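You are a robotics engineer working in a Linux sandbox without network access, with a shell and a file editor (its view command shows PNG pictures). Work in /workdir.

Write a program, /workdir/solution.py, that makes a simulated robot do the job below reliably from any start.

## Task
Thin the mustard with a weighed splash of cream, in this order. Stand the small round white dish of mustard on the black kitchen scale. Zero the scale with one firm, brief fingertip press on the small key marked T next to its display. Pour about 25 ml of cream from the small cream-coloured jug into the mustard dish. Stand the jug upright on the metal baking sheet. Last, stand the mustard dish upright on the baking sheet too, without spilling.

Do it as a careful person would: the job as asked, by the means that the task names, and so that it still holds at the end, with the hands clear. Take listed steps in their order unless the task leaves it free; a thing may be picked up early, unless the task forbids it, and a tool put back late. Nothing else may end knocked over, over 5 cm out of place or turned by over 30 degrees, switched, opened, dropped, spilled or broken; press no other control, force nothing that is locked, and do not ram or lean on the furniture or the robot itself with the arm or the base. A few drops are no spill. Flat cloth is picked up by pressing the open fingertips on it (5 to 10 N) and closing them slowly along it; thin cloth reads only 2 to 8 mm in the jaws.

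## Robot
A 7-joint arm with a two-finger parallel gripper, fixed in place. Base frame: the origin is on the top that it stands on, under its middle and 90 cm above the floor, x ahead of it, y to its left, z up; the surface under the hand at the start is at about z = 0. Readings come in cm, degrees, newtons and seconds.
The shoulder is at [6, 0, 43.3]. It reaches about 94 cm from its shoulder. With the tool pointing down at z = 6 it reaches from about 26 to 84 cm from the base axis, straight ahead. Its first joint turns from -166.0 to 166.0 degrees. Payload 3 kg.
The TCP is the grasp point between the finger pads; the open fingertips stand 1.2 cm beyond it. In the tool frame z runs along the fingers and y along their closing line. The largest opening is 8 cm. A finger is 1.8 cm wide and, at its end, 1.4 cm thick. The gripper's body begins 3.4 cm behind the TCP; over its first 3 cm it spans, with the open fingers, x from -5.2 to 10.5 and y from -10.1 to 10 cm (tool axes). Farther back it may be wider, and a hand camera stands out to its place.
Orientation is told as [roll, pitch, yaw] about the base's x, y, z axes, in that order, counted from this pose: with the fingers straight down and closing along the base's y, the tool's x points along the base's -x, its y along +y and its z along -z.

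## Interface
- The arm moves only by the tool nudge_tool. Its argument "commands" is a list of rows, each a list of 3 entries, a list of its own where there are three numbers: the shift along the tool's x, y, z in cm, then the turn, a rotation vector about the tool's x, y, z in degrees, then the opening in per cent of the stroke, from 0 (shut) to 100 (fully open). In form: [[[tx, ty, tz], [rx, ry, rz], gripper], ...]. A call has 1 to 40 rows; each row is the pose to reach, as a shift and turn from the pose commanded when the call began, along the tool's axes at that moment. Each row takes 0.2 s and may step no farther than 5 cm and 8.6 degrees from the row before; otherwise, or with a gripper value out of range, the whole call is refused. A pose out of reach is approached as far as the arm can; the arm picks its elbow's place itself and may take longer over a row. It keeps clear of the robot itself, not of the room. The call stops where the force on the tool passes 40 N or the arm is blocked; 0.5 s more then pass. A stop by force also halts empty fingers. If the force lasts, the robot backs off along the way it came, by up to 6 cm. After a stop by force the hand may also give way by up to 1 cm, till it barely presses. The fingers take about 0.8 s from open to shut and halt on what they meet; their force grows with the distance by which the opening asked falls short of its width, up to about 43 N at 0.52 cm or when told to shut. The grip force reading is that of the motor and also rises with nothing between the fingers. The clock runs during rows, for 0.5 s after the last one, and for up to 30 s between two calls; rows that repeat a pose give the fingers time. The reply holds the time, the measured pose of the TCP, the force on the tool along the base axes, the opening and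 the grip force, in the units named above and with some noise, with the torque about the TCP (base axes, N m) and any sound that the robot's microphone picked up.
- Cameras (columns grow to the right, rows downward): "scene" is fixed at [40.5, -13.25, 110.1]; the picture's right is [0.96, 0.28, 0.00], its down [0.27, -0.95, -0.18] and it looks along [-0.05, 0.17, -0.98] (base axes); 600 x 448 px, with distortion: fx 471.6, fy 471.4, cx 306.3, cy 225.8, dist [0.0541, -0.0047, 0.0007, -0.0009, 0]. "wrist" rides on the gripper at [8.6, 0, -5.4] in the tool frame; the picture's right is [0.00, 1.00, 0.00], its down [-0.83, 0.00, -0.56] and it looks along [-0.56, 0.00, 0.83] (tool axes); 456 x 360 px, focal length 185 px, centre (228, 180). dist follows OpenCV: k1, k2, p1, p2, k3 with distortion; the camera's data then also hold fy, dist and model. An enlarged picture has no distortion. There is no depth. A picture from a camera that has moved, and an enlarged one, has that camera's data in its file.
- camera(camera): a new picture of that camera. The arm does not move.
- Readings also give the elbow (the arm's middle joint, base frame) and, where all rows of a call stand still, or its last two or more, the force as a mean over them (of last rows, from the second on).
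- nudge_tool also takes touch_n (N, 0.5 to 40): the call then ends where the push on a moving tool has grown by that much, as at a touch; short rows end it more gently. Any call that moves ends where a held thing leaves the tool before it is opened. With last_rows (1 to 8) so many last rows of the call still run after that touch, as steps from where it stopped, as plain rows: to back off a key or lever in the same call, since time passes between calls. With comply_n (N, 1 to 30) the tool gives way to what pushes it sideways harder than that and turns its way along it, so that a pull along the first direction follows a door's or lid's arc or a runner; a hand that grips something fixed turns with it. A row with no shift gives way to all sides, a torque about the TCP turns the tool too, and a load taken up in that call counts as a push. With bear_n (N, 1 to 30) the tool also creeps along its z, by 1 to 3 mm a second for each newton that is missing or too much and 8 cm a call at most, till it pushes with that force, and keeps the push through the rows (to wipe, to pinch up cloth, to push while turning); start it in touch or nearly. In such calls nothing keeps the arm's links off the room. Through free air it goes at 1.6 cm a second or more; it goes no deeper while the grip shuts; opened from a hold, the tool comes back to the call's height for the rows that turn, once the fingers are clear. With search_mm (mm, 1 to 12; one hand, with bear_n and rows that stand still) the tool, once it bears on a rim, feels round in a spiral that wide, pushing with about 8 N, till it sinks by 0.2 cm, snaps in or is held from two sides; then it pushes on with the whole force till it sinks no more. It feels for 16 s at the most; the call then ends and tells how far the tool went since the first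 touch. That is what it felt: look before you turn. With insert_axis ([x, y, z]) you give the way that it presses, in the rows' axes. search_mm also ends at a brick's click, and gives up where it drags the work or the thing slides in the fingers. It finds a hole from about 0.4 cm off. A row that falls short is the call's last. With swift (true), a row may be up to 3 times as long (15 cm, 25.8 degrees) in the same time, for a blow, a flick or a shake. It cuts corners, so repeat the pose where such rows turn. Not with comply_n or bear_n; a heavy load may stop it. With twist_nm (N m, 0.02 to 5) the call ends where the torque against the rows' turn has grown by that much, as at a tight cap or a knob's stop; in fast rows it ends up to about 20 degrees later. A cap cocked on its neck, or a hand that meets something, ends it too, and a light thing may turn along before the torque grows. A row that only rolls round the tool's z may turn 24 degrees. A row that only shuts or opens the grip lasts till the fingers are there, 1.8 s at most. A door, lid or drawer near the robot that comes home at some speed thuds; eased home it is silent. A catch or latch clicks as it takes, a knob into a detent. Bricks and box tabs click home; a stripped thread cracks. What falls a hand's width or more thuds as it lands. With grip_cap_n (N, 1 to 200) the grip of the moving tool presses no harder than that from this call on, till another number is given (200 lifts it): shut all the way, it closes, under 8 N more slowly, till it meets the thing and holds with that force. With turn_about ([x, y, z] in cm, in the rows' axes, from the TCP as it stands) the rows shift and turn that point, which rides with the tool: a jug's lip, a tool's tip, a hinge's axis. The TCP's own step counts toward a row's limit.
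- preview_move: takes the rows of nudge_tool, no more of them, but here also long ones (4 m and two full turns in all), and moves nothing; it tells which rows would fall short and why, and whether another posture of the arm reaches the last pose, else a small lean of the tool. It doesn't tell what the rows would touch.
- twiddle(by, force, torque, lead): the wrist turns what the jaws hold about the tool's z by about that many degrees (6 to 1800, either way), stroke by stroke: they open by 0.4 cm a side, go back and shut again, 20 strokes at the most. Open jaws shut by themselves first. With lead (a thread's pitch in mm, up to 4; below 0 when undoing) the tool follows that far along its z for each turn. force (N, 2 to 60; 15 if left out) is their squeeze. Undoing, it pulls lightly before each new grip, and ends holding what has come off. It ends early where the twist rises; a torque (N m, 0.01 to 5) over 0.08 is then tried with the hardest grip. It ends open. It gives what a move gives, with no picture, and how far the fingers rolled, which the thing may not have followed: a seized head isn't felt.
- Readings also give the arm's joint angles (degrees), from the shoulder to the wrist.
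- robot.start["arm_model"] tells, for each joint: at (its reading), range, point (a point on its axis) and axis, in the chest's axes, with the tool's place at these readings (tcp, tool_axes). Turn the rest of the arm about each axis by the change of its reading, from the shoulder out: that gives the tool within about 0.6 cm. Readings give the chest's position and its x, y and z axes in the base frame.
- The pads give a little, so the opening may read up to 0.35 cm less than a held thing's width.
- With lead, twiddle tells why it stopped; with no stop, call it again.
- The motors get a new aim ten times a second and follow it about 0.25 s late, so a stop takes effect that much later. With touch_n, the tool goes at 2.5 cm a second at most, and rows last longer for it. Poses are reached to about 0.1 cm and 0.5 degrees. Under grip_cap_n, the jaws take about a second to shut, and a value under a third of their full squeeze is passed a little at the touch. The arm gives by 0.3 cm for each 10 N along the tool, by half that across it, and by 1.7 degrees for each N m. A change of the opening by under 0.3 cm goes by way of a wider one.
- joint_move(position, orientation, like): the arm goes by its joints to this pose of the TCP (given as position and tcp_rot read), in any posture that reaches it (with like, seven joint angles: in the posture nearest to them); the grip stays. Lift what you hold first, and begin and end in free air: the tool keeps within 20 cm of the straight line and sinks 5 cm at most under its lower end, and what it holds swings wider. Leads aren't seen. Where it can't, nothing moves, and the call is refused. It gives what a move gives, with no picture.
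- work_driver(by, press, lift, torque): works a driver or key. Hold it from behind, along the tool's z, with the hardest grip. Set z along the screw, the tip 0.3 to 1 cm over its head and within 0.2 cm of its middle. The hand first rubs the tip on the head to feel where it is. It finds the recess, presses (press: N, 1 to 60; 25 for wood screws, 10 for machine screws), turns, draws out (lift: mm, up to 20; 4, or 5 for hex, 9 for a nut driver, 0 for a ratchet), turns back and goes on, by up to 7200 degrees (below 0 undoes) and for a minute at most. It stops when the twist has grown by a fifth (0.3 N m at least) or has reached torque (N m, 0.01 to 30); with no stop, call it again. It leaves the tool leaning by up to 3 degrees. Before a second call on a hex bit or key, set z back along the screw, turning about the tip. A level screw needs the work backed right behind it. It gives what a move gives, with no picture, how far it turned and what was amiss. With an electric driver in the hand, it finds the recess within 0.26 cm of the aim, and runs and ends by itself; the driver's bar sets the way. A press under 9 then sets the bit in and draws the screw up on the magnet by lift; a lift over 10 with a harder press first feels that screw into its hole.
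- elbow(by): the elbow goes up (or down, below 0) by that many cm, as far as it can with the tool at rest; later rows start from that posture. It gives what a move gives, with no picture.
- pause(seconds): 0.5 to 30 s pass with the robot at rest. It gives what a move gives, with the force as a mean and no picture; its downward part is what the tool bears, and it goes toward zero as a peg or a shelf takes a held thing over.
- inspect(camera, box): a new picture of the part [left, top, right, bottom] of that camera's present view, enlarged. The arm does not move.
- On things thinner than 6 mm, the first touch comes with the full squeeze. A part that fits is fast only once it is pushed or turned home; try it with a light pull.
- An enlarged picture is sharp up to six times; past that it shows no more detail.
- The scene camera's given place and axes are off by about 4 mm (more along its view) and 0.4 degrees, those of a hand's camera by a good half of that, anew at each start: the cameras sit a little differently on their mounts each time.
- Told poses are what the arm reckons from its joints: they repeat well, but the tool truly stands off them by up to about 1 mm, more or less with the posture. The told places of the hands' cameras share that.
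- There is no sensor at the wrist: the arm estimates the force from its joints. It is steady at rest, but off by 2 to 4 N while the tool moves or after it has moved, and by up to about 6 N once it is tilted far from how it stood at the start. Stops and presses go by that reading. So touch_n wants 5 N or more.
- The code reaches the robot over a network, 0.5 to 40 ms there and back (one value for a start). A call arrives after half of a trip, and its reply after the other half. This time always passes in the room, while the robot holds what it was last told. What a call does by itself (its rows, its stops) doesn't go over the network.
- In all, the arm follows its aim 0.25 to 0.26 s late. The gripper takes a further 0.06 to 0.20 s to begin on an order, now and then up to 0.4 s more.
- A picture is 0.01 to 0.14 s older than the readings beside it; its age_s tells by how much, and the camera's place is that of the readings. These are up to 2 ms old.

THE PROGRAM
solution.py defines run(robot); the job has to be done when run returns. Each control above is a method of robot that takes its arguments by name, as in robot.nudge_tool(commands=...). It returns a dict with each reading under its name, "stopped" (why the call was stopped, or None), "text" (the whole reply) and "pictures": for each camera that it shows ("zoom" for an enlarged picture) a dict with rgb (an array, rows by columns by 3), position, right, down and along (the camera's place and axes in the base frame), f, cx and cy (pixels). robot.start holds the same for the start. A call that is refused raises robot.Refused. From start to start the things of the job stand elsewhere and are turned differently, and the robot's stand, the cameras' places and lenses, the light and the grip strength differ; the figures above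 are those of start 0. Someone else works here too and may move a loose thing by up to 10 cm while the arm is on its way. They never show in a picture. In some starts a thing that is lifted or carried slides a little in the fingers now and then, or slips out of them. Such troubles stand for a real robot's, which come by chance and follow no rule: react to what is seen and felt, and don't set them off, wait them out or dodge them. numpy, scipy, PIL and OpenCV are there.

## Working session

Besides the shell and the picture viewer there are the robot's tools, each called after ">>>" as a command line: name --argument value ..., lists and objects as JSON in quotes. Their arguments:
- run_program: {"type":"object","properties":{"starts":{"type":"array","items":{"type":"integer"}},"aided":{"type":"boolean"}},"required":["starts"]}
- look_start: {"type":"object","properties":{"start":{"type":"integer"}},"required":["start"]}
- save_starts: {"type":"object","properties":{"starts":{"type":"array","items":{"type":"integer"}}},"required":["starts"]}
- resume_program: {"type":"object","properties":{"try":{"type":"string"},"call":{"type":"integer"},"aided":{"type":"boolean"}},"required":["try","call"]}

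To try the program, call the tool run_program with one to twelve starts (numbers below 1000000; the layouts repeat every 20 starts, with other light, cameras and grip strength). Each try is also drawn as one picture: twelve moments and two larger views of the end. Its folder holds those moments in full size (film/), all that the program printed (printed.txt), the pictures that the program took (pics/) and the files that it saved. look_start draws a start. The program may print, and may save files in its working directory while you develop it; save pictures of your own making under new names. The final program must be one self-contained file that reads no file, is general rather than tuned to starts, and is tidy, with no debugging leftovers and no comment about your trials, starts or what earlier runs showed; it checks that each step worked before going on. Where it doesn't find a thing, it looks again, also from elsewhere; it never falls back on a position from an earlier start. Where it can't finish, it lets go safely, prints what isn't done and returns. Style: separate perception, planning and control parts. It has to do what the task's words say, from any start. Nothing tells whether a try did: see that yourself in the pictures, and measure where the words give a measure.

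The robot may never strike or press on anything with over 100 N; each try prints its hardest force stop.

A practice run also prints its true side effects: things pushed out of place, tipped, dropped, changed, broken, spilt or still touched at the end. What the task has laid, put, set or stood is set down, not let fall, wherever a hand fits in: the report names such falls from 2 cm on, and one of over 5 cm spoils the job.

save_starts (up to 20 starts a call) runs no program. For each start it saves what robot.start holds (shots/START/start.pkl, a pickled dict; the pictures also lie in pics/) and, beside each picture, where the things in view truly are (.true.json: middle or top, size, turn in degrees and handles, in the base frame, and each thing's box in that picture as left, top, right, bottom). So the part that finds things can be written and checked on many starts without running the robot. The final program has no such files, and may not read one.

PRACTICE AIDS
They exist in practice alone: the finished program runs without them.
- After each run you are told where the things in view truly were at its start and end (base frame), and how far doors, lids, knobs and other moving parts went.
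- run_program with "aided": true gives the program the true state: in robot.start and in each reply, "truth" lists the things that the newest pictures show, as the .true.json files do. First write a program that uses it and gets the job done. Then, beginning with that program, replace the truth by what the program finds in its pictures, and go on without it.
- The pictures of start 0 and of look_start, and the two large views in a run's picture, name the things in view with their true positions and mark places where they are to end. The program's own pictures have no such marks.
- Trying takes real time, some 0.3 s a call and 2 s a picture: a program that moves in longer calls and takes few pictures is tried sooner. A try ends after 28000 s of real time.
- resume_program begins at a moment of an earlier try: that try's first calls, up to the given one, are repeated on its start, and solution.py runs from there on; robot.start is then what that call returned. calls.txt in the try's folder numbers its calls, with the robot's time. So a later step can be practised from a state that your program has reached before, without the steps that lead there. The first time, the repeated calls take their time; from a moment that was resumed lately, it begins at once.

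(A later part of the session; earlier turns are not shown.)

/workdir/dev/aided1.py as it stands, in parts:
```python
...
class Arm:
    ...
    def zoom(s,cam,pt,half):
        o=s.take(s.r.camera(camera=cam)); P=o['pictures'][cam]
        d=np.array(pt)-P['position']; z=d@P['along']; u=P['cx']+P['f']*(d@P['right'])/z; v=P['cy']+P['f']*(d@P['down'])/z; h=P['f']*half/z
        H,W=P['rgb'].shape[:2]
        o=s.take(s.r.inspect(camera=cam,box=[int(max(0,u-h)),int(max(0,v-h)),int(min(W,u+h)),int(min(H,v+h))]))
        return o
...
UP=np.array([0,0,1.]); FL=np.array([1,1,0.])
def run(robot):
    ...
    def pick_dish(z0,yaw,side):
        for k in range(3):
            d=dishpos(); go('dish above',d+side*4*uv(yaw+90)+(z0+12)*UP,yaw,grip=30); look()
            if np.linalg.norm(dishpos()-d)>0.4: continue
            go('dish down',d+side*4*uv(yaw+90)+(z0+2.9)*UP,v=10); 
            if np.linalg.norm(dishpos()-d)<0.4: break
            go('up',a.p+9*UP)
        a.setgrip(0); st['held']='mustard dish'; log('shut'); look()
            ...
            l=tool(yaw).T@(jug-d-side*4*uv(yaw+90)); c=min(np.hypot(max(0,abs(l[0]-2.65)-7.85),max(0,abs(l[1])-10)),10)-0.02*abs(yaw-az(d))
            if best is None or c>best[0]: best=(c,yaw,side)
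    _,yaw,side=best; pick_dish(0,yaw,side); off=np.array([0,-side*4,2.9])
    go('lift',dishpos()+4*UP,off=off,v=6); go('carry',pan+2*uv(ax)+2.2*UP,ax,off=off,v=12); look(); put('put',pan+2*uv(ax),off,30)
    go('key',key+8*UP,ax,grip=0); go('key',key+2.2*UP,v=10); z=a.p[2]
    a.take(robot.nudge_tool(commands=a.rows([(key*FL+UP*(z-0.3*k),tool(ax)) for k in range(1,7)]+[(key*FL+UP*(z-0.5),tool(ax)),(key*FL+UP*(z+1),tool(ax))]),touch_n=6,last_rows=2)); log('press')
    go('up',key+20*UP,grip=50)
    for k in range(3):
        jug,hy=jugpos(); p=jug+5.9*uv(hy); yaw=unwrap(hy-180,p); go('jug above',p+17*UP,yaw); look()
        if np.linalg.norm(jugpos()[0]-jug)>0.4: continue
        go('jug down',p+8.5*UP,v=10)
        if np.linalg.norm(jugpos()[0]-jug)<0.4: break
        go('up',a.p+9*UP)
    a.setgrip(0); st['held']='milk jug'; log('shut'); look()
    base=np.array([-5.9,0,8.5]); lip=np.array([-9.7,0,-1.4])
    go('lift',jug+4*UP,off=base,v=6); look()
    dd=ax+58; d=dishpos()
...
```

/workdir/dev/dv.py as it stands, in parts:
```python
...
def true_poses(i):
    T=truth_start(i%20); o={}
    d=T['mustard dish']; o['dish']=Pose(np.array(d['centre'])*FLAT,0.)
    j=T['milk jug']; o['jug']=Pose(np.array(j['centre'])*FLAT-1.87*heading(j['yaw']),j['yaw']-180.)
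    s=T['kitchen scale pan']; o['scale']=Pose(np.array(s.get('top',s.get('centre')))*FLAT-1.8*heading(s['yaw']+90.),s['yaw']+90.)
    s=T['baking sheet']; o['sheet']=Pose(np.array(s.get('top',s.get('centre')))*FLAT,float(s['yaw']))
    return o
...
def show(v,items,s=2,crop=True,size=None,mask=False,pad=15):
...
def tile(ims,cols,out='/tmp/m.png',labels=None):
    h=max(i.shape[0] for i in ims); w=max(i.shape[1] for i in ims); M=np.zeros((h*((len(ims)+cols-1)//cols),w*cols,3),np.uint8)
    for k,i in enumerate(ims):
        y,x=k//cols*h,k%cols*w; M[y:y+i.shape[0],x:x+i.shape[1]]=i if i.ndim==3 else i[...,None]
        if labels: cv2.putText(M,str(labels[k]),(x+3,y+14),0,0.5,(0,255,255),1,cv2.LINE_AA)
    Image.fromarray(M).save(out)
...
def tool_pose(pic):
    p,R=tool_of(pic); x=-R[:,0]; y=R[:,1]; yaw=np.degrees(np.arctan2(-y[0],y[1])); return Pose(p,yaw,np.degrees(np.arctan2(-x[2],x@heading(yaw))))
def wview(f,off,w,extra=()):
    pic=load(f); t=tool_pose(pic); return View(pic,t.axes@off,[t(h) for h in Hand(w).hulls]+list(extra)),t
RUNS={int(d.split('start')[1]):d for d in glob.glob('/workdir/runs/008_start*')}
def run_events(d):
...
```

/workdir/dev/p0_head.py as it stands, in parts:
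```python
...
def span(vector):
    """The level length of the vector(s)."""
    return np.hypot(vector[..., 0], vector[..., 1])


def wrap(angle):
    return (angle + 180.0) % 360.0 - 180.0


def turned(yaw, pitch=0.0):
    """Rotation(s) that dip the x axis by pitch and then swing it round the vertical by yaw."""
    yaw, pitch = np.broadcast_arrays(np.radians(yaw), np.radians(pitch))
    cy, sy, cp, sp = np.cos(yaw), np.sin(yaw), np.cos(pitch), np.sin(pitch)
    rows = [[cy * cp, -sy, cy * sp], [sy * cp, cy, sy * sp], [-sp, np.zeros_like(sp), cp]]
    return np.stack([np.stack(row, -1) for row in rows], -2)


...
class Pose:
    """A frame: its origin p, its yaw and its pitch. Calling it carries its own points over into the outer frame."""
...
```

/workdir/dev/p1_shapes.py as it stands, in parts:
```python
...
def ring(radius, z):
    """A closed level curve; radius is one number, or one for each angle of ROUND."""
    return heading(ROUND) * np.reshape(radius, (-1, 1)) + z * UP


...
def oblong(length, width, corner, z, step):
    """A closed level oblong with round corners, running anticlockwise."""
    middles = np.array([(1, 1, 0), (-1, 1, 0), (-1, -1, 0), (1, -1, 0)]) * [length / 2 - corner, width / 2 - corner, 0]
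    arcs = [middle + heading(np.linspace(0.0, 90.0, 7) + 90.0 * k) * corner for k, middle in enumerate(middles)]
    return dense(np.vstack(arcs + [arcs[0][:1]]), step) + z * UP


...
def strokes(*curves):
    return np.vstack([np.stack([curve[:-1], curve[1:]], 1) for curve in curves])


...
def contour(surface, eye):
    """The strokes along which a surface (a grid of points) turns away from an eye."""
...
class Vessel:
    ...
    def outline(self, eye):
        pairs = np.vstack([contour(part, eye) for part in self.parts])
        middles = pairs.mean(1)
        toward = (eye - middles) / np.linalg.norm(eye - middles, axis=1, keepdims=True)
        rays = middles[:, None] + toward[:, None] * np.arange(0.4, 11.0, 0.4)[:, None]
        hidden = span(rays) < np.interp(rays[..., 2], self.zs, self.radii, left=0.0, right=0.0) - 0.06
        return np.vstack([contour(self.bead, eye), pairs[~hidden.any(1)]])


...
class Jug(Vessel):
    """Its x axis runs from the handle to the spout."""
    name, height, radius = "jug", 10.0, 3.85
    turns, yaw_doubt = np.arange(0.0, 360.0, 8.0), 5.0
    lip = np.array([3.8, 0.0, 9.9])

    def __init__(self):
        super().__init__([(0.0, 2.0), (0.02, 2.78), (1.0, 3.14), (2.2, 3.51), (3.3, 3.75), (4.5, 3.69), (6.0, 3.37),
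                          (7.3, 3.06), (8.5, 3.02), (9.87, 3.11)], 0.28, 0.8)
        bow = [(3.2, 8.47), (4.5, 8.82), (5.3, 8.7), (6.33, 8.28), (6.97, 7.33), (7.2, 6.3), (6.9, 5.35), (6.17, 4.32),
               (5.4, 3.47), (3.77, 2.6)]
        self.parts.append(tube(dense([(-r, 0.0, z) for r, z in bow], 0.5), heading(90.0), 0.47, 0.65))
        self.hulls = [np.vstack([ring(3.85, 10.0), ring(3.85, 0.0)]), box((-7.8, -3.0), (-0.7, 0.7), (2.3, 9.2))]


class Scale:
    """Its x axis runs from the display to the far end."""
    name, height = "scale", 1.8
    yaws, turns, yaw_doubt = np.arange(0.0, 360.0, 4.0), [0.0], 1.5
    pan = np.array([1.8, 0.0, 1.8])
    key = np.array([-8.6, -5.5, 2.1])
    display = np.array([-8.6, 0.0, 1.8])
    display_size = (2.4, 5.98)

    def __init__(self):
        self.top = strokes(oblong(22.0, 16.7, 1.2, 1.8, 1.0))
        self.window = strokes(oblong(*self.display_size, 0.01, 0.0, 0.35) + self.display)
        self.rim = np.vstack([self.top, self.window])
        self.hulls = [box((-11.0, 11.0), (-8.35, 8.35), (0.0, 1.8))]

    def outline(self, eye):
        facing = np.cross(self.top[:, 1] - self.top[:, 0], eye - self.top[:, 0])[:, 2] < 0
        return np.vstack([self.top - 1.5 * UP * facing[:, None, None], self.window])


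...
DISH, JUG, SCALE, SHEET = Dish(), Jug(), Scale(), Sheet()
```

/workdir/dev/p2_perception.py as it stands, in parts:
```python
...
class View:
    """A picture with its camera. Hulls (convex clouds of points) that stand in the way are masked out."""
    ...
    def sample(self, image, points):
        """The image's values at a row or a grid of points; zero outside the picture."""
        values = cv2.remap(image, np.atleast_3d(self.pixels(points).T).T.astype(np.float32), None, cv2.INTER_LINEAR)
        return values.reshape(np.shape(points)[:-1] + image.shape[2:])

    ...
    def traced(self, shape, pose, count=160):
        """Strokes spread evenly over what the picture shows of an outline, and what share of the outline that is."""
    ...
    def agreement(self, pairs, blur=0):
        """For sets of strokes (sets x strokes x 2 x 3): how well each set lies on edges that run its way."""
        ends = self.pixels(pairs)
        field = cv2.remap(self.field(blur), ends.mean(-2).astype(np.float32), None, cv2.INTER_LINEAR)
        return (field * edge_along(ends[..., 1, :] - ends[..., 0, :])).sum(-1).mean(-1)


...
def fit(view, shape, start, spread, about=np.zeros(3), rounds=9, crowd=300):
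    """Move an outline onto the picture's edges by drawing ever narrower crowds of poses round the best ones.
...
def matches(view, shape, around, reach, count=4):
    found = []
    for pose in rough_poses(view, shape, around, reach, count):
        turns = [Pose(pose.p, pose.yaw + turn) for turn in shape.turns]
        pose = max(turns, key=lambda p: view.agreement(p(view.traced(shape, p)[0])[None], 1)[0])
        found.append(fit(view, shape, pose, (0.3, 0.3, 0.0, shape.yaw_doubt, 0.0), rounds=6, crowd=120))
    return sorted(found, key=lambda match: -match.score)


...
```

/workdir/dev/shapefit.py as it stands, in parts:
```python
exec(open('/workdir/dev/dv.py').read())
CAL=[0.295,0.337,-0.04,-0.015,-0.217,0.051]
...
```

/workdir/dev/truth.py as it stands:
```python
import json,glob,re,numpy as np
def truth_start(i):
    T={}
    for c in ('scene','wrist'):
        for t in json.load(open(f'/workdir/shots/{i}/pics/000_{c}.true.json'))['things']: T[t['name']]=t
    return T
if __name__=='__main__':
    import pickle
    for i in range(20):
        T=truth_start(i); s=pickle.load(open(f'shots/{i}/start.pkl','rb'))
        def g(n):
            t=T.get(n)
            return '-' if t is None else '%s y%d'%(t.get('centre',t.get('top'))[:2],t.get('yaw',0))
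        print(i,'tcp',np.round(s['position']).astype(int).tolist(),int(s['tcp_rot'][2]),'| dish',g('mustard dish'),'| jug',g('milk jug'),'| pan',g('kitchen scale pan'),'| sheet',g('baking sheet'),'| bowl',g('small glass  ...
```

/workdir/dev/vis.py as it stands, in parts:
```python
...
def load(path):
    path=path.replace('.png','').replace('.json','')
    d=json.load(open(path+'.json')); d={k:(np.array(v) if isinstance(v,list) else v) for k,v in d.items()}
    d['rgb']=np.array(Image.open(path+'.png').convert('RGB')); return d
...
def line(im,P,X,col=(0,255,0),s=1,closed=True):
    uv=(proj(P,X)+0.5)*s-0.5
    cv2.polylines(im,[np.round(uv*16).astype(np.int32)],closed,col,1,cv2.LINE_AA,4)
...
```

View /tmp/m.png

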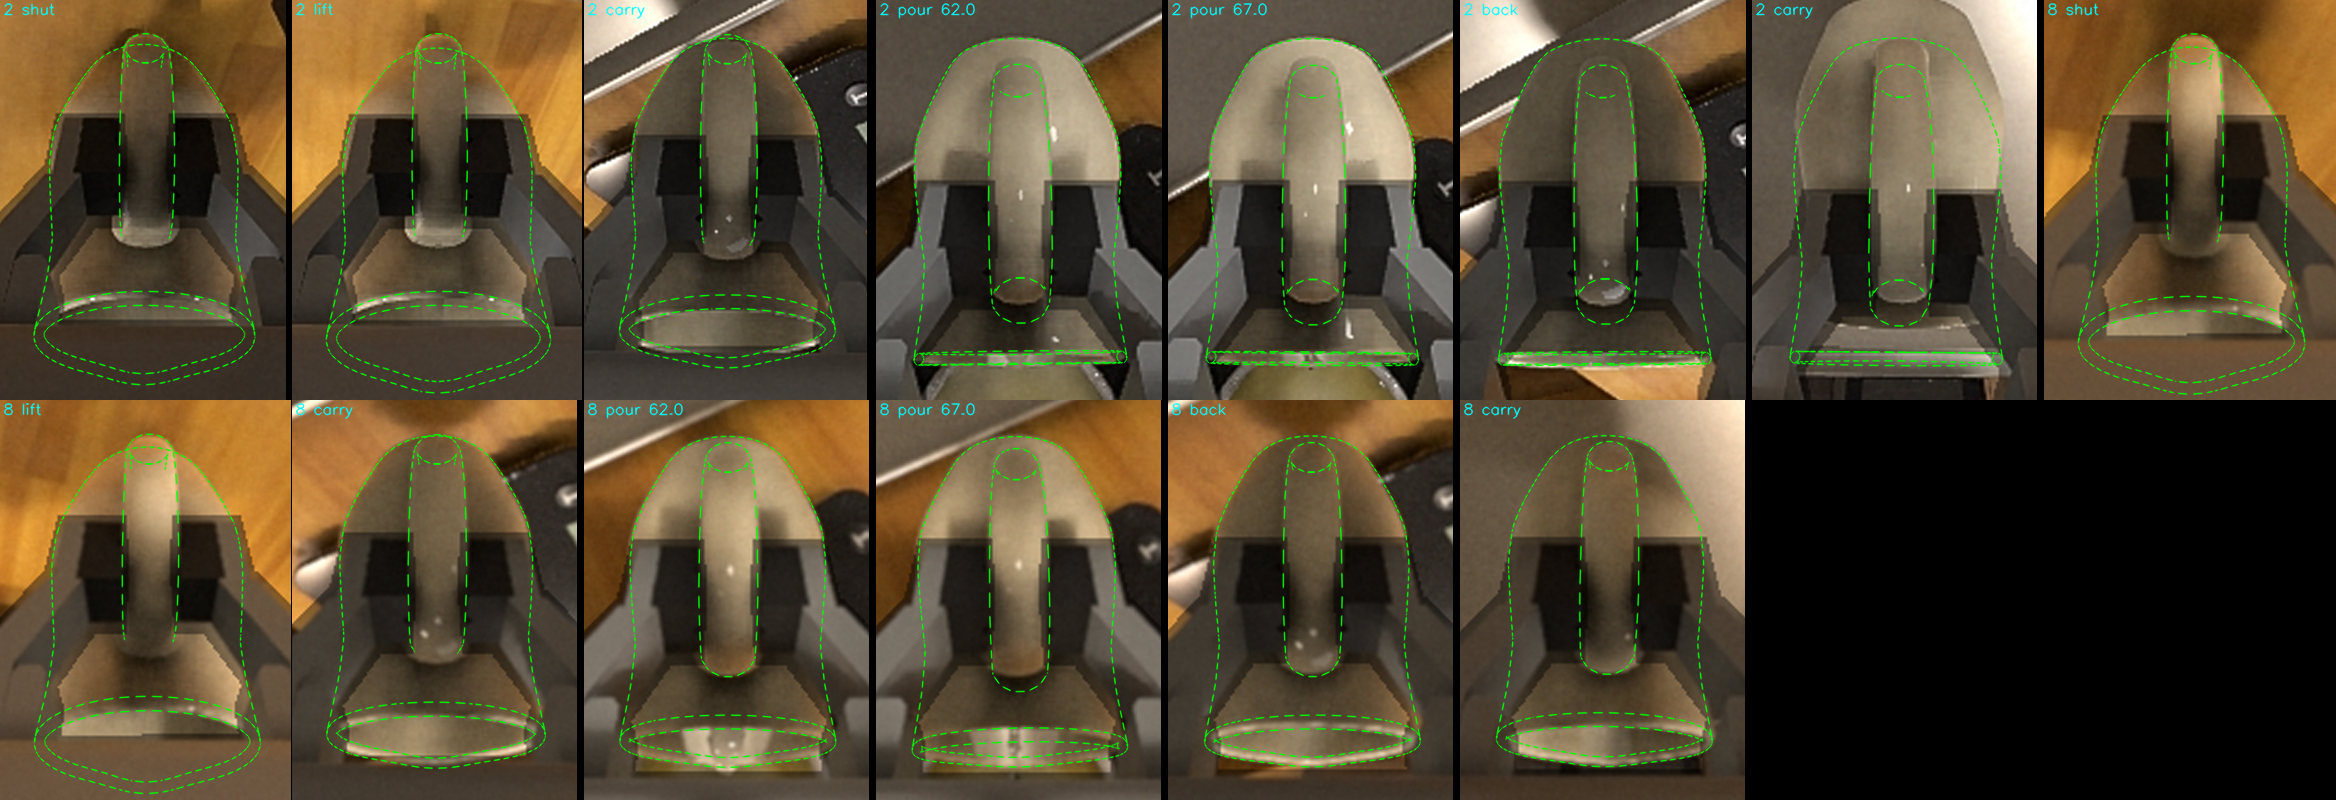

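```bash
cd /workdir; python3 - <<'E'
s=open('dev/p1_shapes.py').read()
s=s.replace("""        return np.vstack([contour(self.bead, eye), pairs[~hidden.any(1)]])""","""        bead = contour(self.bead, eye)
        return np.vstack([bead[bead[..., 2].mean(1) > self.zs[-1] - 0.05], pairs[~hidden.any(1)]])""")
open('dev/p1_shapes.py','w').write(s)
s=open('dev/p2_perception.py').read()
s=s.replace("""        turns = [Pose(pose.p, pose.yaw + turn) for turn in shape.turns]
        pose = max(turns, key=lambda p: view.agreement(p(view.traced(shape, p)[0])[None], 1)[0])
        found.append(fit(view, shape, pose, (0.3, 0.3, 0.0, shape.yaw_doubt, 0.0), rounds=6, crowd=120))
""","""        match = fit(view, shape, pose, (0.3, 0.3, 0.0, shape.yaw_doubt, 0.0), rounds=6, crowd=120)
        if len(shape.turns) > 1:
            turns = [Pose(match.pose.p, turn) for turn in shape.turns]
            pose = max(turns, key=lambda p: view.agreement(p(view.traced(shape, p)[0])[None], 1)[0])
            match = fit(view, shape, pose, (0.2, 0.2, 0.0, shape.yaw_doubt, 0.0), rounds=6, crowd=120)
        found.append(match)
""")
s=s.replace("np.arange(0.0, 360.0, 8.0)","np.arange(0.0, 360.0, 5.0)")
s+='''

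def held_pose(view, shape, expected, tcp):
    """Where a thing hangs in the fingers. It may have slid, and swung about their closing line."""
    pivot = expected.own(tcp)
    found = []
    for swing in (0.0, 7.0, 14.0, 22.0, -7.0):
        axes = turned(expected.yaw, expected.pitch + swing)
        start = Pose(tcp - axes @ pivot, expected.yaw, expected.pitch + swing)
        found.append(fit(view, shape, start, (0.3, 0.08, 0.35, 0.5, 3.5), pivot, rounds=7, crowd=200))
    return max(found, key=lambda match: match.score - 0.002 * abs(match.pose.pitch - expected.pitch))
'''
open('dev/p2_perception.py','w').write(s)
E
sed -i 's/np.arange(0.0, 360.0, 8.0)/np.arange(0.0, 360.0, 5.0)/' dev/p1_shapes.py
cat > dev/t_close.py <<'E'
exec(open('/workdir/dev/dv.py').read())
import pickle
OFF=pickle.load(open('/workdir/dev/off.pkl','rb'))
for i,d in sorted(RUNS.items()):
    T=true_poses(i); out=[]; seen=set()
    for f,l in run_events(d):
        tag=l[6:l.index('[')].strip(); w=float(re.search(r' w (\S+)',l)[1])
        if 'wrist' in f and tag in('dish above','jug above') and tag not in seen:
            seen.add(tag); n=tag.split()[0]; sh={'dish':DISH,'jug':JUG}[n]
            v,t=wview(f,OFF[i],w); t0=time.time(); M=matches(v,sh,T[n].p,14); m=M[0]
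            out.append('%s %s %d s%.2f/%.2f'%(n,np.round(Pose(m.pose.p*0,t.yaw).own(m.pose.p-T[n].p)[:2],2),wrap(m.pose.yaw-T[n].yaw),m.score,M[1].score))
    v,t=wview(d+'/pics/002_wrist',OFF[i],7.99)
    for n,sh in (('dish',DISH),('jug',JUG)):
        M=matches(v,sh,np.array([38.,10,0]),55); m=M[0]; out.append('far %.1f %d s%.2f/%.2f'%(span(m.pose.p-T[n].p),wrap(m.pose.yaw-T[n].yaw),m.score,M[1].score))
    print(i,' | '.join(out))
E
cat > dev/t_hand.py <<'E'
exec(open('/workdir/dev/dv.py').read())
import pickle
OFF=pickle.load(open('/workdir/dev/off.pkl','rb')); ims=[];labs=[]
for i in sorted(RUNS):
    if i==6: continue
    d=RUNS[i]; prev=None; out={'jug':[],'dish':[]}
    for f,l in run_events(d):
        m=re.search(r'inhand \[([^\]]*)\] tilt (\d+)',l); tag=l[6:l.index('[')].strip(); w=float(re.search(r' w (\S+)',l)[1])
        if not m or 'wrist' not in f or w<0.3 or tag[:7] in('pour 63','pour 64','pour 65','pour 66'): continue
        v,t=wview(f,OFF[i],w); tr=np.array(m[1].split(),float); n='jug' if w>1 else 'dish'; sh=JUG if w>1 else DISH
        if tag=='shut': prev=(np.array([5.8,0,-8.45]) if w>1 else np.array([0,4*np.sign(tr[1]),-2.9]),0.)
        st=Pose(t(prev[0]),t.yaw,t.pitch+prev[1]); t0=time.time()
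        M=held_pose(v,sh,st,t.p); prev=(t.own(M.pose.p),M.pose.pitch-t.pitch)
        c=t.own(M.pose(np.array([-1.87,0,5.] if w>1 else [0,0,1.55])))*[-1,1,-1]; e=np.linalg.norm(c-tr); de=abs(M.pose.pitch)-float(m[2])
        out[n].append('%.1f/%+.0f/%.2f'%(e,de,M.score))
        if e>0.35 or abs(de)>2.2: ims.append(show(v,[(sh,M.pose)],size=330,mask=True)); labs.append(f'{i} {tag} {m[2]}')
    print(i,'J',' '.join(out['jug']),'  D',' '.join(out['dish']))
tile(ims[:14],7,labels=labs)
E
python3 dev/t_close.py & python3 dev/t_hand.py > /tmp/h.txt; wait; cat /tmp/h.txt
```

```text
0 dish [-0.19  0.01] 0 s0.85/0.28 | jug [-0.08 -0.07] 0 s0.86/0.24 | far 0.2 0 s0.63/0.61 | far 0.4 -2 s0.75/0.36
2 dish [-0.06  0.07] 0 s0.82/0.29 | jug [-0.03 -0.03] 0 s0.84/0.18 | far 0.3 0 s0.75/0.49 | far 0.3 0 s0.73/0.36
4 dish [0.06 0.05] 0 s0.71/0.25 | jug [-0.05  0.04] 0 s0.80/0.33 | far 0.6 0 s0.68/0.52 | far 0.7 -1 s0.74/0.30
6 dish [-0.07 -0.06] 0 s0.80/0.24 | jug [ 5.36 -6.48] 69 s0.20/0.17 | far 0.4 0 s0.79/0.60 | far 0.5 -1 s0.68/0.34
8 dish [0.02 0.01] 0 s0.64/0.47 | jug [-0.01 -0.04] 0 s0.76/0.22 | far 0.3 0 s0.71/0.59 | far 0.3 -3 s0.63/0.42
9 dish [-0.04 -0.14] 0 s0.70/0.36 | jug [0.05 0.03] 0 s0.75/0.23 | far 0.2 0 s0.71/0.48 | far 0.5 2 s0.66/0.31
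10 dish [-0.02  0.15] 0 s0.67/0.30 | jug [-0.02  0.03] 0 s0.75/0.24 | far 0.5 0 s0.71/0.70 | far 0.2 -2 s0.67/0.33
11 dish [-0.08 -0.02] 0 s0.84/0.19 | jug [-0.   -0.03] 0 s0.85/0.13 | far 0.3 0 s0.78/0.60 | far 0.1 0 s0.73/0.32
12 dish [-0.09 -0.07] 0 s0.74/0.25 | jug [ 0.04 -0.08] 0 s0.77/0.20 | far 1.0 0 s0.66/0.58 | far 0.6 0 s0.66/0.33
13 dish [0.03 0.01] 0 s0.77/0.26 | jug [ 0.04 -0.12] 161 s0.66/0.33 | far 0.3 0 s0.85/0.42 | far 0.2 -1 s0.66/0.37
14 dish [-0.1 -0.2] 0 s0.77/0.20 | jug [ 0.08 -0.14] 0 s0.79/0.16 | far 0.3 0 s0.68/0.46 | far 0.4 0 s0.68/0.33
15 dish [-0.07 -0.13] 0 s0.70/0.24 | jug [-0.01 -0.1 ] 0 s0.84/0.20 | far 1.0 0 s0.59/0.56 | far 0.5 0 s0.64/0.37
0 J 0.1/+0/0.75 0.1/+0/0.73 0.1/+0/0.60 0.1/+0/0.62 0.1/+1/0.62 0.1/-0/0.61 0.1/+0/0.58   D 0.2/+0/0.95 0.2/+0/0.95 0.2/+0/0.87 0.1/-1/0.90
2 J 0.1/+0/0.55 0.1/-1/0.50 0.3/-2/0.72 0.1/+1/0.66 0.1/+0/0.72 0.0/+1/0.68 0.1/+0/0.77   D 0.1/+1/0.95 0.2/+1/0.95 0.2/+0/0.82 0.1/+0/0.80
4 J 0.1/+0/0.74 0.1/-0/0.78 0.1/-1/0.66 0.2/+0/0.63 0.0/+0/0.66 0.1/+0/0.70 0.0/-0/0.64   D 0.1/+0/0.94 0.2/+1/0.95 0.2/+0/0.85 0.1/+0/0.92
8 J 0.2/+0/0.70 0.2/+0/0.72 0.2/-2/0.67 0.2/+0/0.67 0.2/-0/0.65 0.2/-1/0.72 0.2/-0/0.70   D 0.1/+0/0.89 0.2/-0/0.91 0.2/+0/0.86 0.1/-1/0.72
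9 J 0.1/+1/0.57   D 0.0/+0/0.89 0.2/+0/0.96 0.1/+0/0.92 0.2/+0/0.75
10 J 0.2/+0/0.74 0.3/-0/0.62 0.1/+1/0.61 0.1/+1/0.55 0.1/+0/0.55 0.1/+0/0.58 0.3/-0/0.61   D 0.3/+0/0.94 0.2/+0/0.88 0.2/+0/0.82 0.1/-1/0.84
11 J 0.2/+0/0.62 0.1/+1/0.59 0.1/+0/0.71 0.1/+0/0.67 0.0/+0/0.64 0.2/+0/0.70 0.2/+1/0.66   D 0.1/+0/0.91 0.2/+0/0.97
12 J 0.3/+1/0.72 0.2/-0/0.67 0.1/+1/0.63 0.1/+1/0.62 0.2/+1/0.60 0.1/+1/0.64 0.2/-1/0.57   D 0.1/+1/0.96 0.2/+1/0.94
13 J 0.2/+0/0.64 0.1/+0/0.61 0.2/+0/0.69 0.2/-1/0.68 0.1/+0/0.67 0.2/+0/0.70 0.1/+0/0.65   D 0.2/+0/0.96 0.2/+0/0.97 0.2/+0/0.94 0.2/-1/0.83
14 J 0.1/+0/0.75 0.1/+0/0.72 0.2/+0/0.71 0.2/+0/0.64 0.2/+0/0.65 0.2/+1/0.71 0.3/-0/0.73   D 0.2/+1/0.94 0.2/+1/0.91 0.3/+0/0.92 0.3/-1/0.84
15 J 0.1/+0/0.72 0.1/+0/0.72 0.1/+1/0.74 0.1/+0/0.71 0.1/+1/0.65 0.1/+0/0.74 0.2/+0/0.72   D 0.2/+0/0.82
```

View /tmp/m.png

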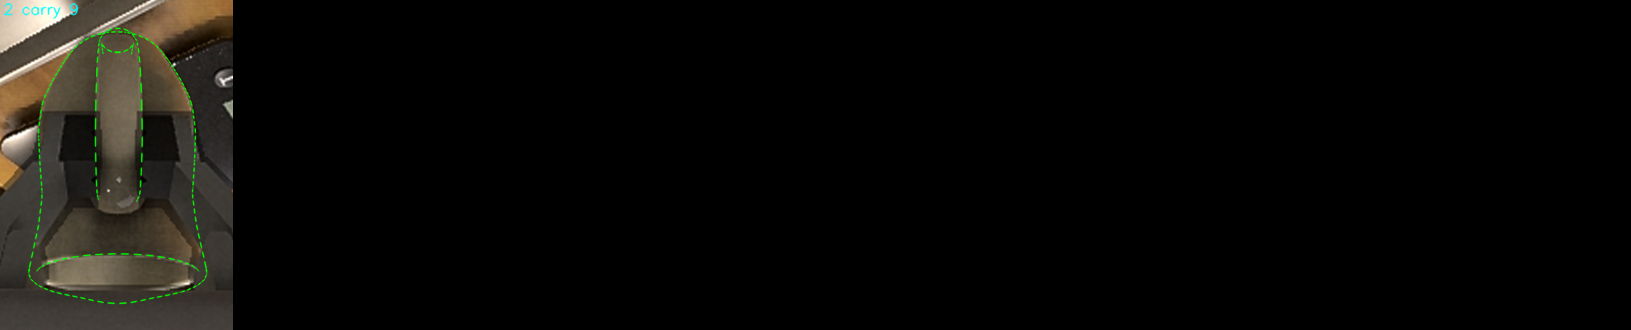

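```bash
cd /workdir; cat > /tmp/t.py <<'E'
exec(open('/workdir/dev/dv.py').read())
import pickle
OFF=pickle.load(open('/workdir/dev/off.pkl','rb'))
def st(v,pose):
    P=pose(ring(3.85,2.85)); ok=v.sample(v.clear,P)>.5; c=v.sample(v.rgb,P)[ok]+1
    white=np.median(c.min(1)/c.max(1))
    P=pose(np.vstack([ring(r,1.0)[::4] for r in (0.6,1.4,2.2)])); ok=v.sample(v.clear,P)>.5; c=v.sample(v.rgb,P)[ok]+1
    if not len(c): return '-'
    return 'w%.2f y%.2f'%(white,np.percentile(c[:,2]/c[:,1],20))
for i,d in sorted(RUNS.items()):
    T=true_poses(i); out=[]
    v,t=wview(d+'/pics/002_wrist',OFF[i],7.99)
    for m in matches(v,DISH,np.array([38.,10,0]),55):
        out.append('%s s%.2f %s'%('T' if span(m.pose.p-T['dish'].p)<2 else 'j' if span(m.pose.p-T['jug'].p)<6 else 'f',m.score,st(v,m.pose)))
    o2=[]
    for f,l in run_events(d):
        tag=l[6:l.index('[')].strip(); w=float(re.search(r' w (\S+)',l)[1])
        if 'wrist' in f and tag=='dish above' and i!=6:
            v,t=wview(f,OFF[i],w); z=1.8 if float(l[:5])>60 else 0; M=matches(v,DISH,t.p*FLAT+z*UP,14); o2.append('s%.2f %s'%(M[0].score,st(v,M[0].pose)))
    if i not in (6,11,12):
        v,t=wview(f,OFF[i],2.4); M=matches(v,DISH,t.p*FLAT+.4*UP,14); o2.append('sheet s%.2f/%.2f %s'%(M[0].score,M[1].score,st(v,M[0].pose)))
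    print(i,' | '.join(out),' || ',' | '.join(o2))
E
python3 /tmp/t.py
```

```text
0 T s0.63 w0.92 y0.49 | j s0.61 w0.67 y0.77 | f s0.52 w0.42 y0.72 | f s0.31 w0.33 y0.52  ||  s0.85 w0.89 y0.41 | s0.70 w0.71 y0.42 | sheet s0.67/0.32 w0.78 y0.48
2 T s0.75 w0.88 y0.47 | f s0.49 w0.40 y0.71 | j s0.36 w0.64 y0.76 | f s0.32 w0.35 y0.48  ||  s0.82 w0.88 y0.44 | s0.80 w0.64 y0.60 | sheet s0.66/0.23 w0.73 y0.58
4 T s0.68 w0.87 y0.53 | j s0.52 w0.65 y0.66 | T s0.48 w0.81 y0.59 | f s0.41 w0.65 y0.72  ||  s0.71 w0.91 y0.46 | s0.62 w0.71 y0.63 | sheet s0.66/0.24 w0.82 y0.54
6 T s0.79 w0.95 y0.50 | j s0.60 w0.77 y0.88 | f s0.33 w0.52 y0.71 | f s0.32 w0.35 y0.35  ||  
8 T s0.71 w0.70 y0.44 | j s0.59 w0.52 y0.62 | j s0.40 w0.57 y0.67 | f s0.34 w0.31 y0.51  ||  s0.64 w0.79 y0.40 | s0.66 w0.66 y0.52 | sheet s0.69/0.36 w0.68 y0.48
9 T s0.71 w0.86 y0.46 | f s0.48 w0.41 y0.71 | j s0.41 w0.59 y0.75 | f s0.32 w0.34 y0.49  ||  s0.70 w0.87 y0.44 | s0.70 w0.87 y0.40 | sheet s0.63/0.35 w0.87 y0.45
10 T s0.71 w0.84 y0.51 | T s0.70 w0.84 y0.52 | j s0.39 w0.62 y0.75 | f s0.33 w0.34 y0.53  ||  s0.67 w0.85 y0.48 | s0.61 w0.69 y0.42 | sheet s0.63/0.26 w0.75 y0.44
11 T s0.78 w0.95 y0.49 | f s0.60 w0.47 y0.74 | f s0.35 w0.73 y0.74 | f s0.28 w0.35 y0.48  ||  s0.84 w0.96 y0.44 | s0.28 w0.96 y1.01
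12 T s0.66 w0.86 y0.50 | j s0.58 w0.60 y0.65 | f s0.55 w0.40 y0.72 | j s0.42 w0.62 y0.71  ||  s0.74 w0.91 y0.47 | s0.37 w0.93 y0.98
13 T s0.85 w0.81 y0.48 | f s0.42 w0.36 y0.65 | f s0.36 w0.35 y0.64 | j s0.33 w0.60 y0.78  ||  s0.77 w0.82 y0.40 | s0.81 w0.71 y0.40 | sheet s0.75/0.41 w0.70 y0.41
14 T s0.68 w0.91 y0.49 | f s0.46 w0.99 y1.00 | f s0.35 w0.46 y0.58 | j s0.33 w0.64 y0.70  ||  s0.77 w0.94 y0.45 | s0.78 w0.82 y0.60 | sheet s0.68/0.42 w0.83 y0.58
15 T s0.59 w0.84 y0.46 | j s0.56 w0.65 y0.77 | j s0.47 w0.65 y0.77 | f s0.30 w0.34 y0.54  ||  s0.70 w0.86 y0.44 | s0.21 w0.85 y0.89 | sheet s0.20/0.19 w0.88 y0.93
```

```bash
cd /workdir; python3 - <<'E'
s=open('dev/p1_shapes.py').read()
s=s.replace('''class Scale:
    """Its x axis runs from the display to the far end."""''','''class Display:
    """The scale's window, in the scale's frame."""
    middle, size = np.array([-8.6, 0.0, 1.8]), (2.4, 5.98)

    def __init__(self):
        self.edges = strokes(oblong(*self.size, 0.01, 0.0, 0.35) + self.middle)

    def outline(self, eye):
        return self.edges


class Scale:
    """Its x axis runs from the display to the far end."""''').replace('''    display = np.array([-8.6, 0.0, 1.8])
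    display_size = (2.4, 5.98)
''','''    display = Display()
''').replace('''        self.window = strokes(oblong(*self.display_size, 0.01, 0.0, 0.35) + self.display)
''','').replace('self.window','self.display.edges')
open('dev/p1_shapes.py','w').write(s)
E
cat > dev/digits.py <<'E'
exec(open('/workdir/dev/dv.py').read())
import pickle
OFF=pickle.load(open('/workdir/dev/off.pkl','rb'))
def rect(v,pose,res=0.05):
    m=fit(v,SCALE.display,pose,(0.25,0.25,0.15,1.0,0),SCALE.display.middle,rounds=8,crowd=150)
    y,x=np.meshgrid((np.arange(112)-55.5)*-res,(np.arange(42)-20.5)*-res)
    return v.sample(v.rgb,m.pose(SCALE.display.middle+np.dstack([x,y,0*x]))),m
S=[]
for i,d in sorted(RUNS.items()):
    if i in(6,): continue
    for f in sorted(glob.glob(d+'/pics/*zoom.json')):
        pic=load(f); t=tool_pose(pic); v=View(pic,t.axes@OFF[i]); im,m=rect(v,true_poses(i)['scale']); S.append((i,f,im,m))
for f in ['runs/002_start0/pics/018_zoom','runs/003_start0/pics/022_zoom']:
    pic=load(f); v=View(pic,tool_pose(pic).axes@OFF[0]); im,m=rect(v,true_poses(0)['scale']); S.append((0,f,im,m))
print(np.round([m.score for *_,m in S],2)); print(np.round(np.mean([m.pose.p-true_poses(i)['scale'].p for i,_,_,m in S],0),2))
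pickle.dump([(i,f,im) for i,f,im,m in S],open('/workdir/dev/rects.pkl','wb'))
tile([np.pad(cv2.resize(np.clip(im,0,255).astype(np.uint8),None,fx=1.5,fy=1.5),((16,2),(2,2),(0,0))) for i,f,im,m in S],12,labels=[f'{k}' for k in range(len(S))])
E
python3 dev/digits.py
```

```text
[1.11 1.12 1.11 1.13 1.11 1.12 1.12 1.13 1.12 1.12 1.12 1.13 1.09 1.1
 1.1  1.1  1.09 1.09 1.05 1.05 1.05 1.05 1.05 1.04 1.08 1.08 1.08 1.09
 1.09 1.08 1.03 1.03 0.99 1.05 0.99 0.99 1.13 1.13 1.13 1.14 1.13 1.14
 1.06 1.06 1.06 1.06 1.06 1.06 1.12 1.12 1.14 1.12 1.15 1.13 1.1  1.11
 1.11 1.12 1.11 1.11 1.02 0.97 0.93 0.89 0.86 0.83 1.12 1.15]
[ 0.06 -0.04  0.26]
```

View /tmp/m.png

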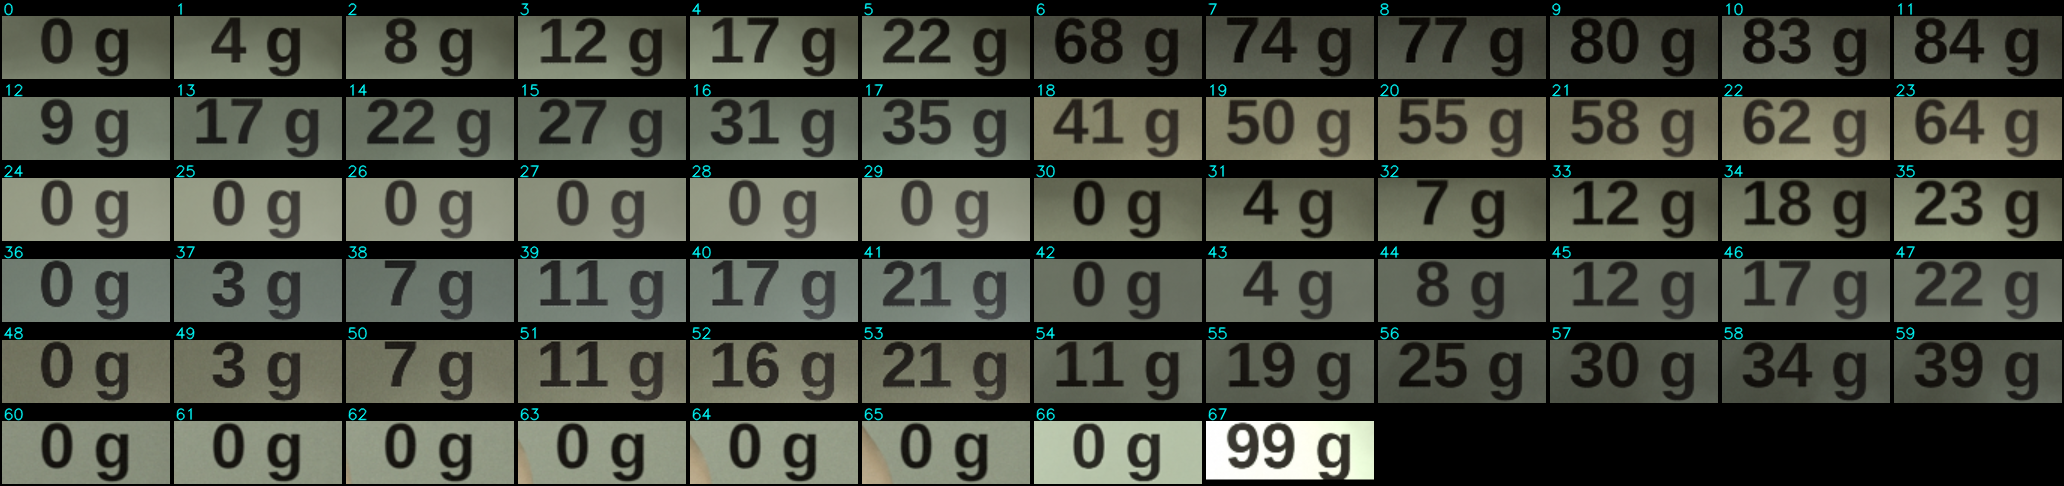

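```bash
cd /workdir; sed -i 's/(2.4, 5.98)/(2.44, 6.04)/' dev/p1_shapes.py; sed -i 's/res=0.05/res=0.0585/; s/np.arange(112)-55.5/np.arange(98)-48.5/; s/np.arange(42)-20.5/np.arange(40)-19.5/' dev/digits.py; python3 dev/digits.py | tail -1; cat > /tmp/t.py <<'E'
import pickle,numpy as np,cv2
R=pickle.load(open('/workdir/dev/rects.pkl','rb'))
L=[0,4,8,12,17,22,68,74,77,80,83,84,9,17,22,27,31,35,41,50,55,58,62,64]+[0]*6+[0,4,7,12,18,23,0,3,7,11,17,21,0,4,8,12,17,22,0,3,7,11,16,21,11,19,25,30,34,39]+[0]*7+[99]
pickle.dump(L,open('/workdir/dev/labels.pkl','wb'))
def ink(im):
    g=im.mean(2); paper=cv2.morphologyEx(cv2.GaussianBlur(g,(0,0),1),cv2.MORPH_CLOSE,np.ones((11,11))); d=1-g/paper; return np.clip(d/np.percentile(d,93),0,1).astype(np.float32)
I=[ink(im) for _,_,im in R]
for k in (0,3,5,9,39,67):
    c=I[k].mean(0)>0.06; e=np.flatnonzero(np.diff(c.astype(int))); r=np.flatnonzero(np.diff((I[k][:,:55].mean(1)>0.05).astype(int))); r2=np.flatnonzero(np.diff((I[k][:,62:].mean(1)>0.05).astype(int))); print(L[k],e,r,r2)
G={}
gt=I[0][:,52:74]
for im,l in zip(I[:60]+[I[67]],L[:60]+[99]):
    if l==11: continue
    up=lambda a:cv2.resize(a,None,fx=4,fy=4,interpolation=cv2.INTER_CUBIC)
    m=cv2.matchTemplate(np.pad(up(im),((8,8),(0,0))),up(gt),cv2.TM_SQDIFF); y,x=np.unravel_index(m.argmin(),m.shape); y=(y-8)/4; x=x/4
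    cut=lambda x0,w:cv2.warpAffine(im,np.array([[1,0,-x0],[0,1,-y+0.5]]),(w,40))
    G.setdefault('g',[]).append(cut(x,22))
    for k,ch in enumerate(str(l)[::-1]): G.setdefault(ch,[]).append(cut(x-30-20*k,20))
rows=[]
for ch in '0123456789g':
    a=np.mean(G[ch],0); a=cv2.resize(a,None,fx=.5,fy=.5,interpolation=cv2.INTER_AREA); rows.append([''.join('.+#'[int(np.clip(round(v*2.1),0,2))] for v in r) for r in a])
for r in zip(*rows): print(' '.join(r))
E
python3 /tmp/t.py
```

```text
[-0.04 -0.01 -0.03]
0 [22 40 54 72] [ 2 28] [ 8 36]
12 [13 30 33 50 64 83] [ 0  2 28] [ 8 36]
22 [12 30 33 50 64 83 96] [ 0  2 28] [ 8 36]
80 [12 30 33 50 64 83] [ 0  2 28] [ 8 36]
11 [12 30 33 51 64 83] [ 0  2 28] [ 0  8 36]
99 [] [ 2 28 35] [8]
.......... .......... .......... .......... .......... .......... .......... .......... .......... .......... ...........
.....+.... .......... .......... ....+..... .......... .......... .......... .......... .......... .......... ...........
..+####+.. ...+##+... ..+####+.. ..+####+.. .....###+. .########. ..+####+.. +########+ ..+####+.. ..+####+.. ...........
.+######+. .+####+... .+######+. .#######+. ....+###+. .#####+++. .+######+. +########+ .###++###. .+######+. ...........
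.###..+##. .##+##+... +##+..+##. +##+..+##. ...+####+. .##+...... .##+..+#+. ......+##. .##+..+##+ .##+..+##. ....++.....
.##+...##+ .+..##+... .++...+##. .++...+##. ...##+##+. .##+...... +##....... .....+##+. .##+..+##+ +##....##+ ..+####+##+
.##+...##+ ....##+... ......+##. ......###. ..+#+.##+. .##+++++.. +##.+++... .....##+.. .##+..+##. +##....##+ ..###++###+
+##+...##+ ....##+... .....+##+. ...+###+.. ..##..##+. .#######+. +#######+. ....+##... ..######.. .##+..+##+ .+##+..+##+
+##+...##+ ....##+... ....+##+.. ...+###+.. .##+..##+. .##+++###+ +###++###. ....##+... .+######+. .###++###+ .+##....##+
+##+...##+ ....##+... ...+##+... ....++###. +#+...##+. ......+##+ +##+..+##+ ...+##.... .##+..+##+ ..####+##+ .+##....##+
.##+...##+ ....##+... ..###+.... ......+##+ ####+####+ .......##+ +##....##+ ...###.... +##....##+ ...++..##+ .+##....##+
.##+..+##. ....##+... .+##+..... +##....##+ ########## +++....##+ +##+..+##+ ...##+.... +##....##+ ......+##. .+##....##+
.+##+.###. ...+##+... +###+++++. +##+++###+ ......##+. +##+..+##. .###++###. ..+##+.... +##+..+##+ .##+..##+. .+##+..+##+
..######+. +########+ +########+ .+######+. ......##+. .+######+. .+######+. ..+##..... .+######+. .+######.. ..+####+##+
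...+##+... .+++++++++ ++++++++++ ..+###++.. ......+++. ..++##++.. ...+##++.. ..+#+..... ..++##++.. ..++##+... ...++++.##+
.......... .......... .......... .......... .......... .......... .......... .......... .......... .......... ........##+
.......... .......... .......... .......... .......... .......... .......... .......... .......... .......... ..##+..+##.
.......... .......... .......... .......... .......... .......... .......... .......... .......... .......... ..+######+.
.......... .......... .......... .......... .......... .......... .......... .......... .......... ++++++++++ ....++++...
.......... .......... .......... .......... .......... .......... .......... .......... .......... ++++++++++ ...........
```

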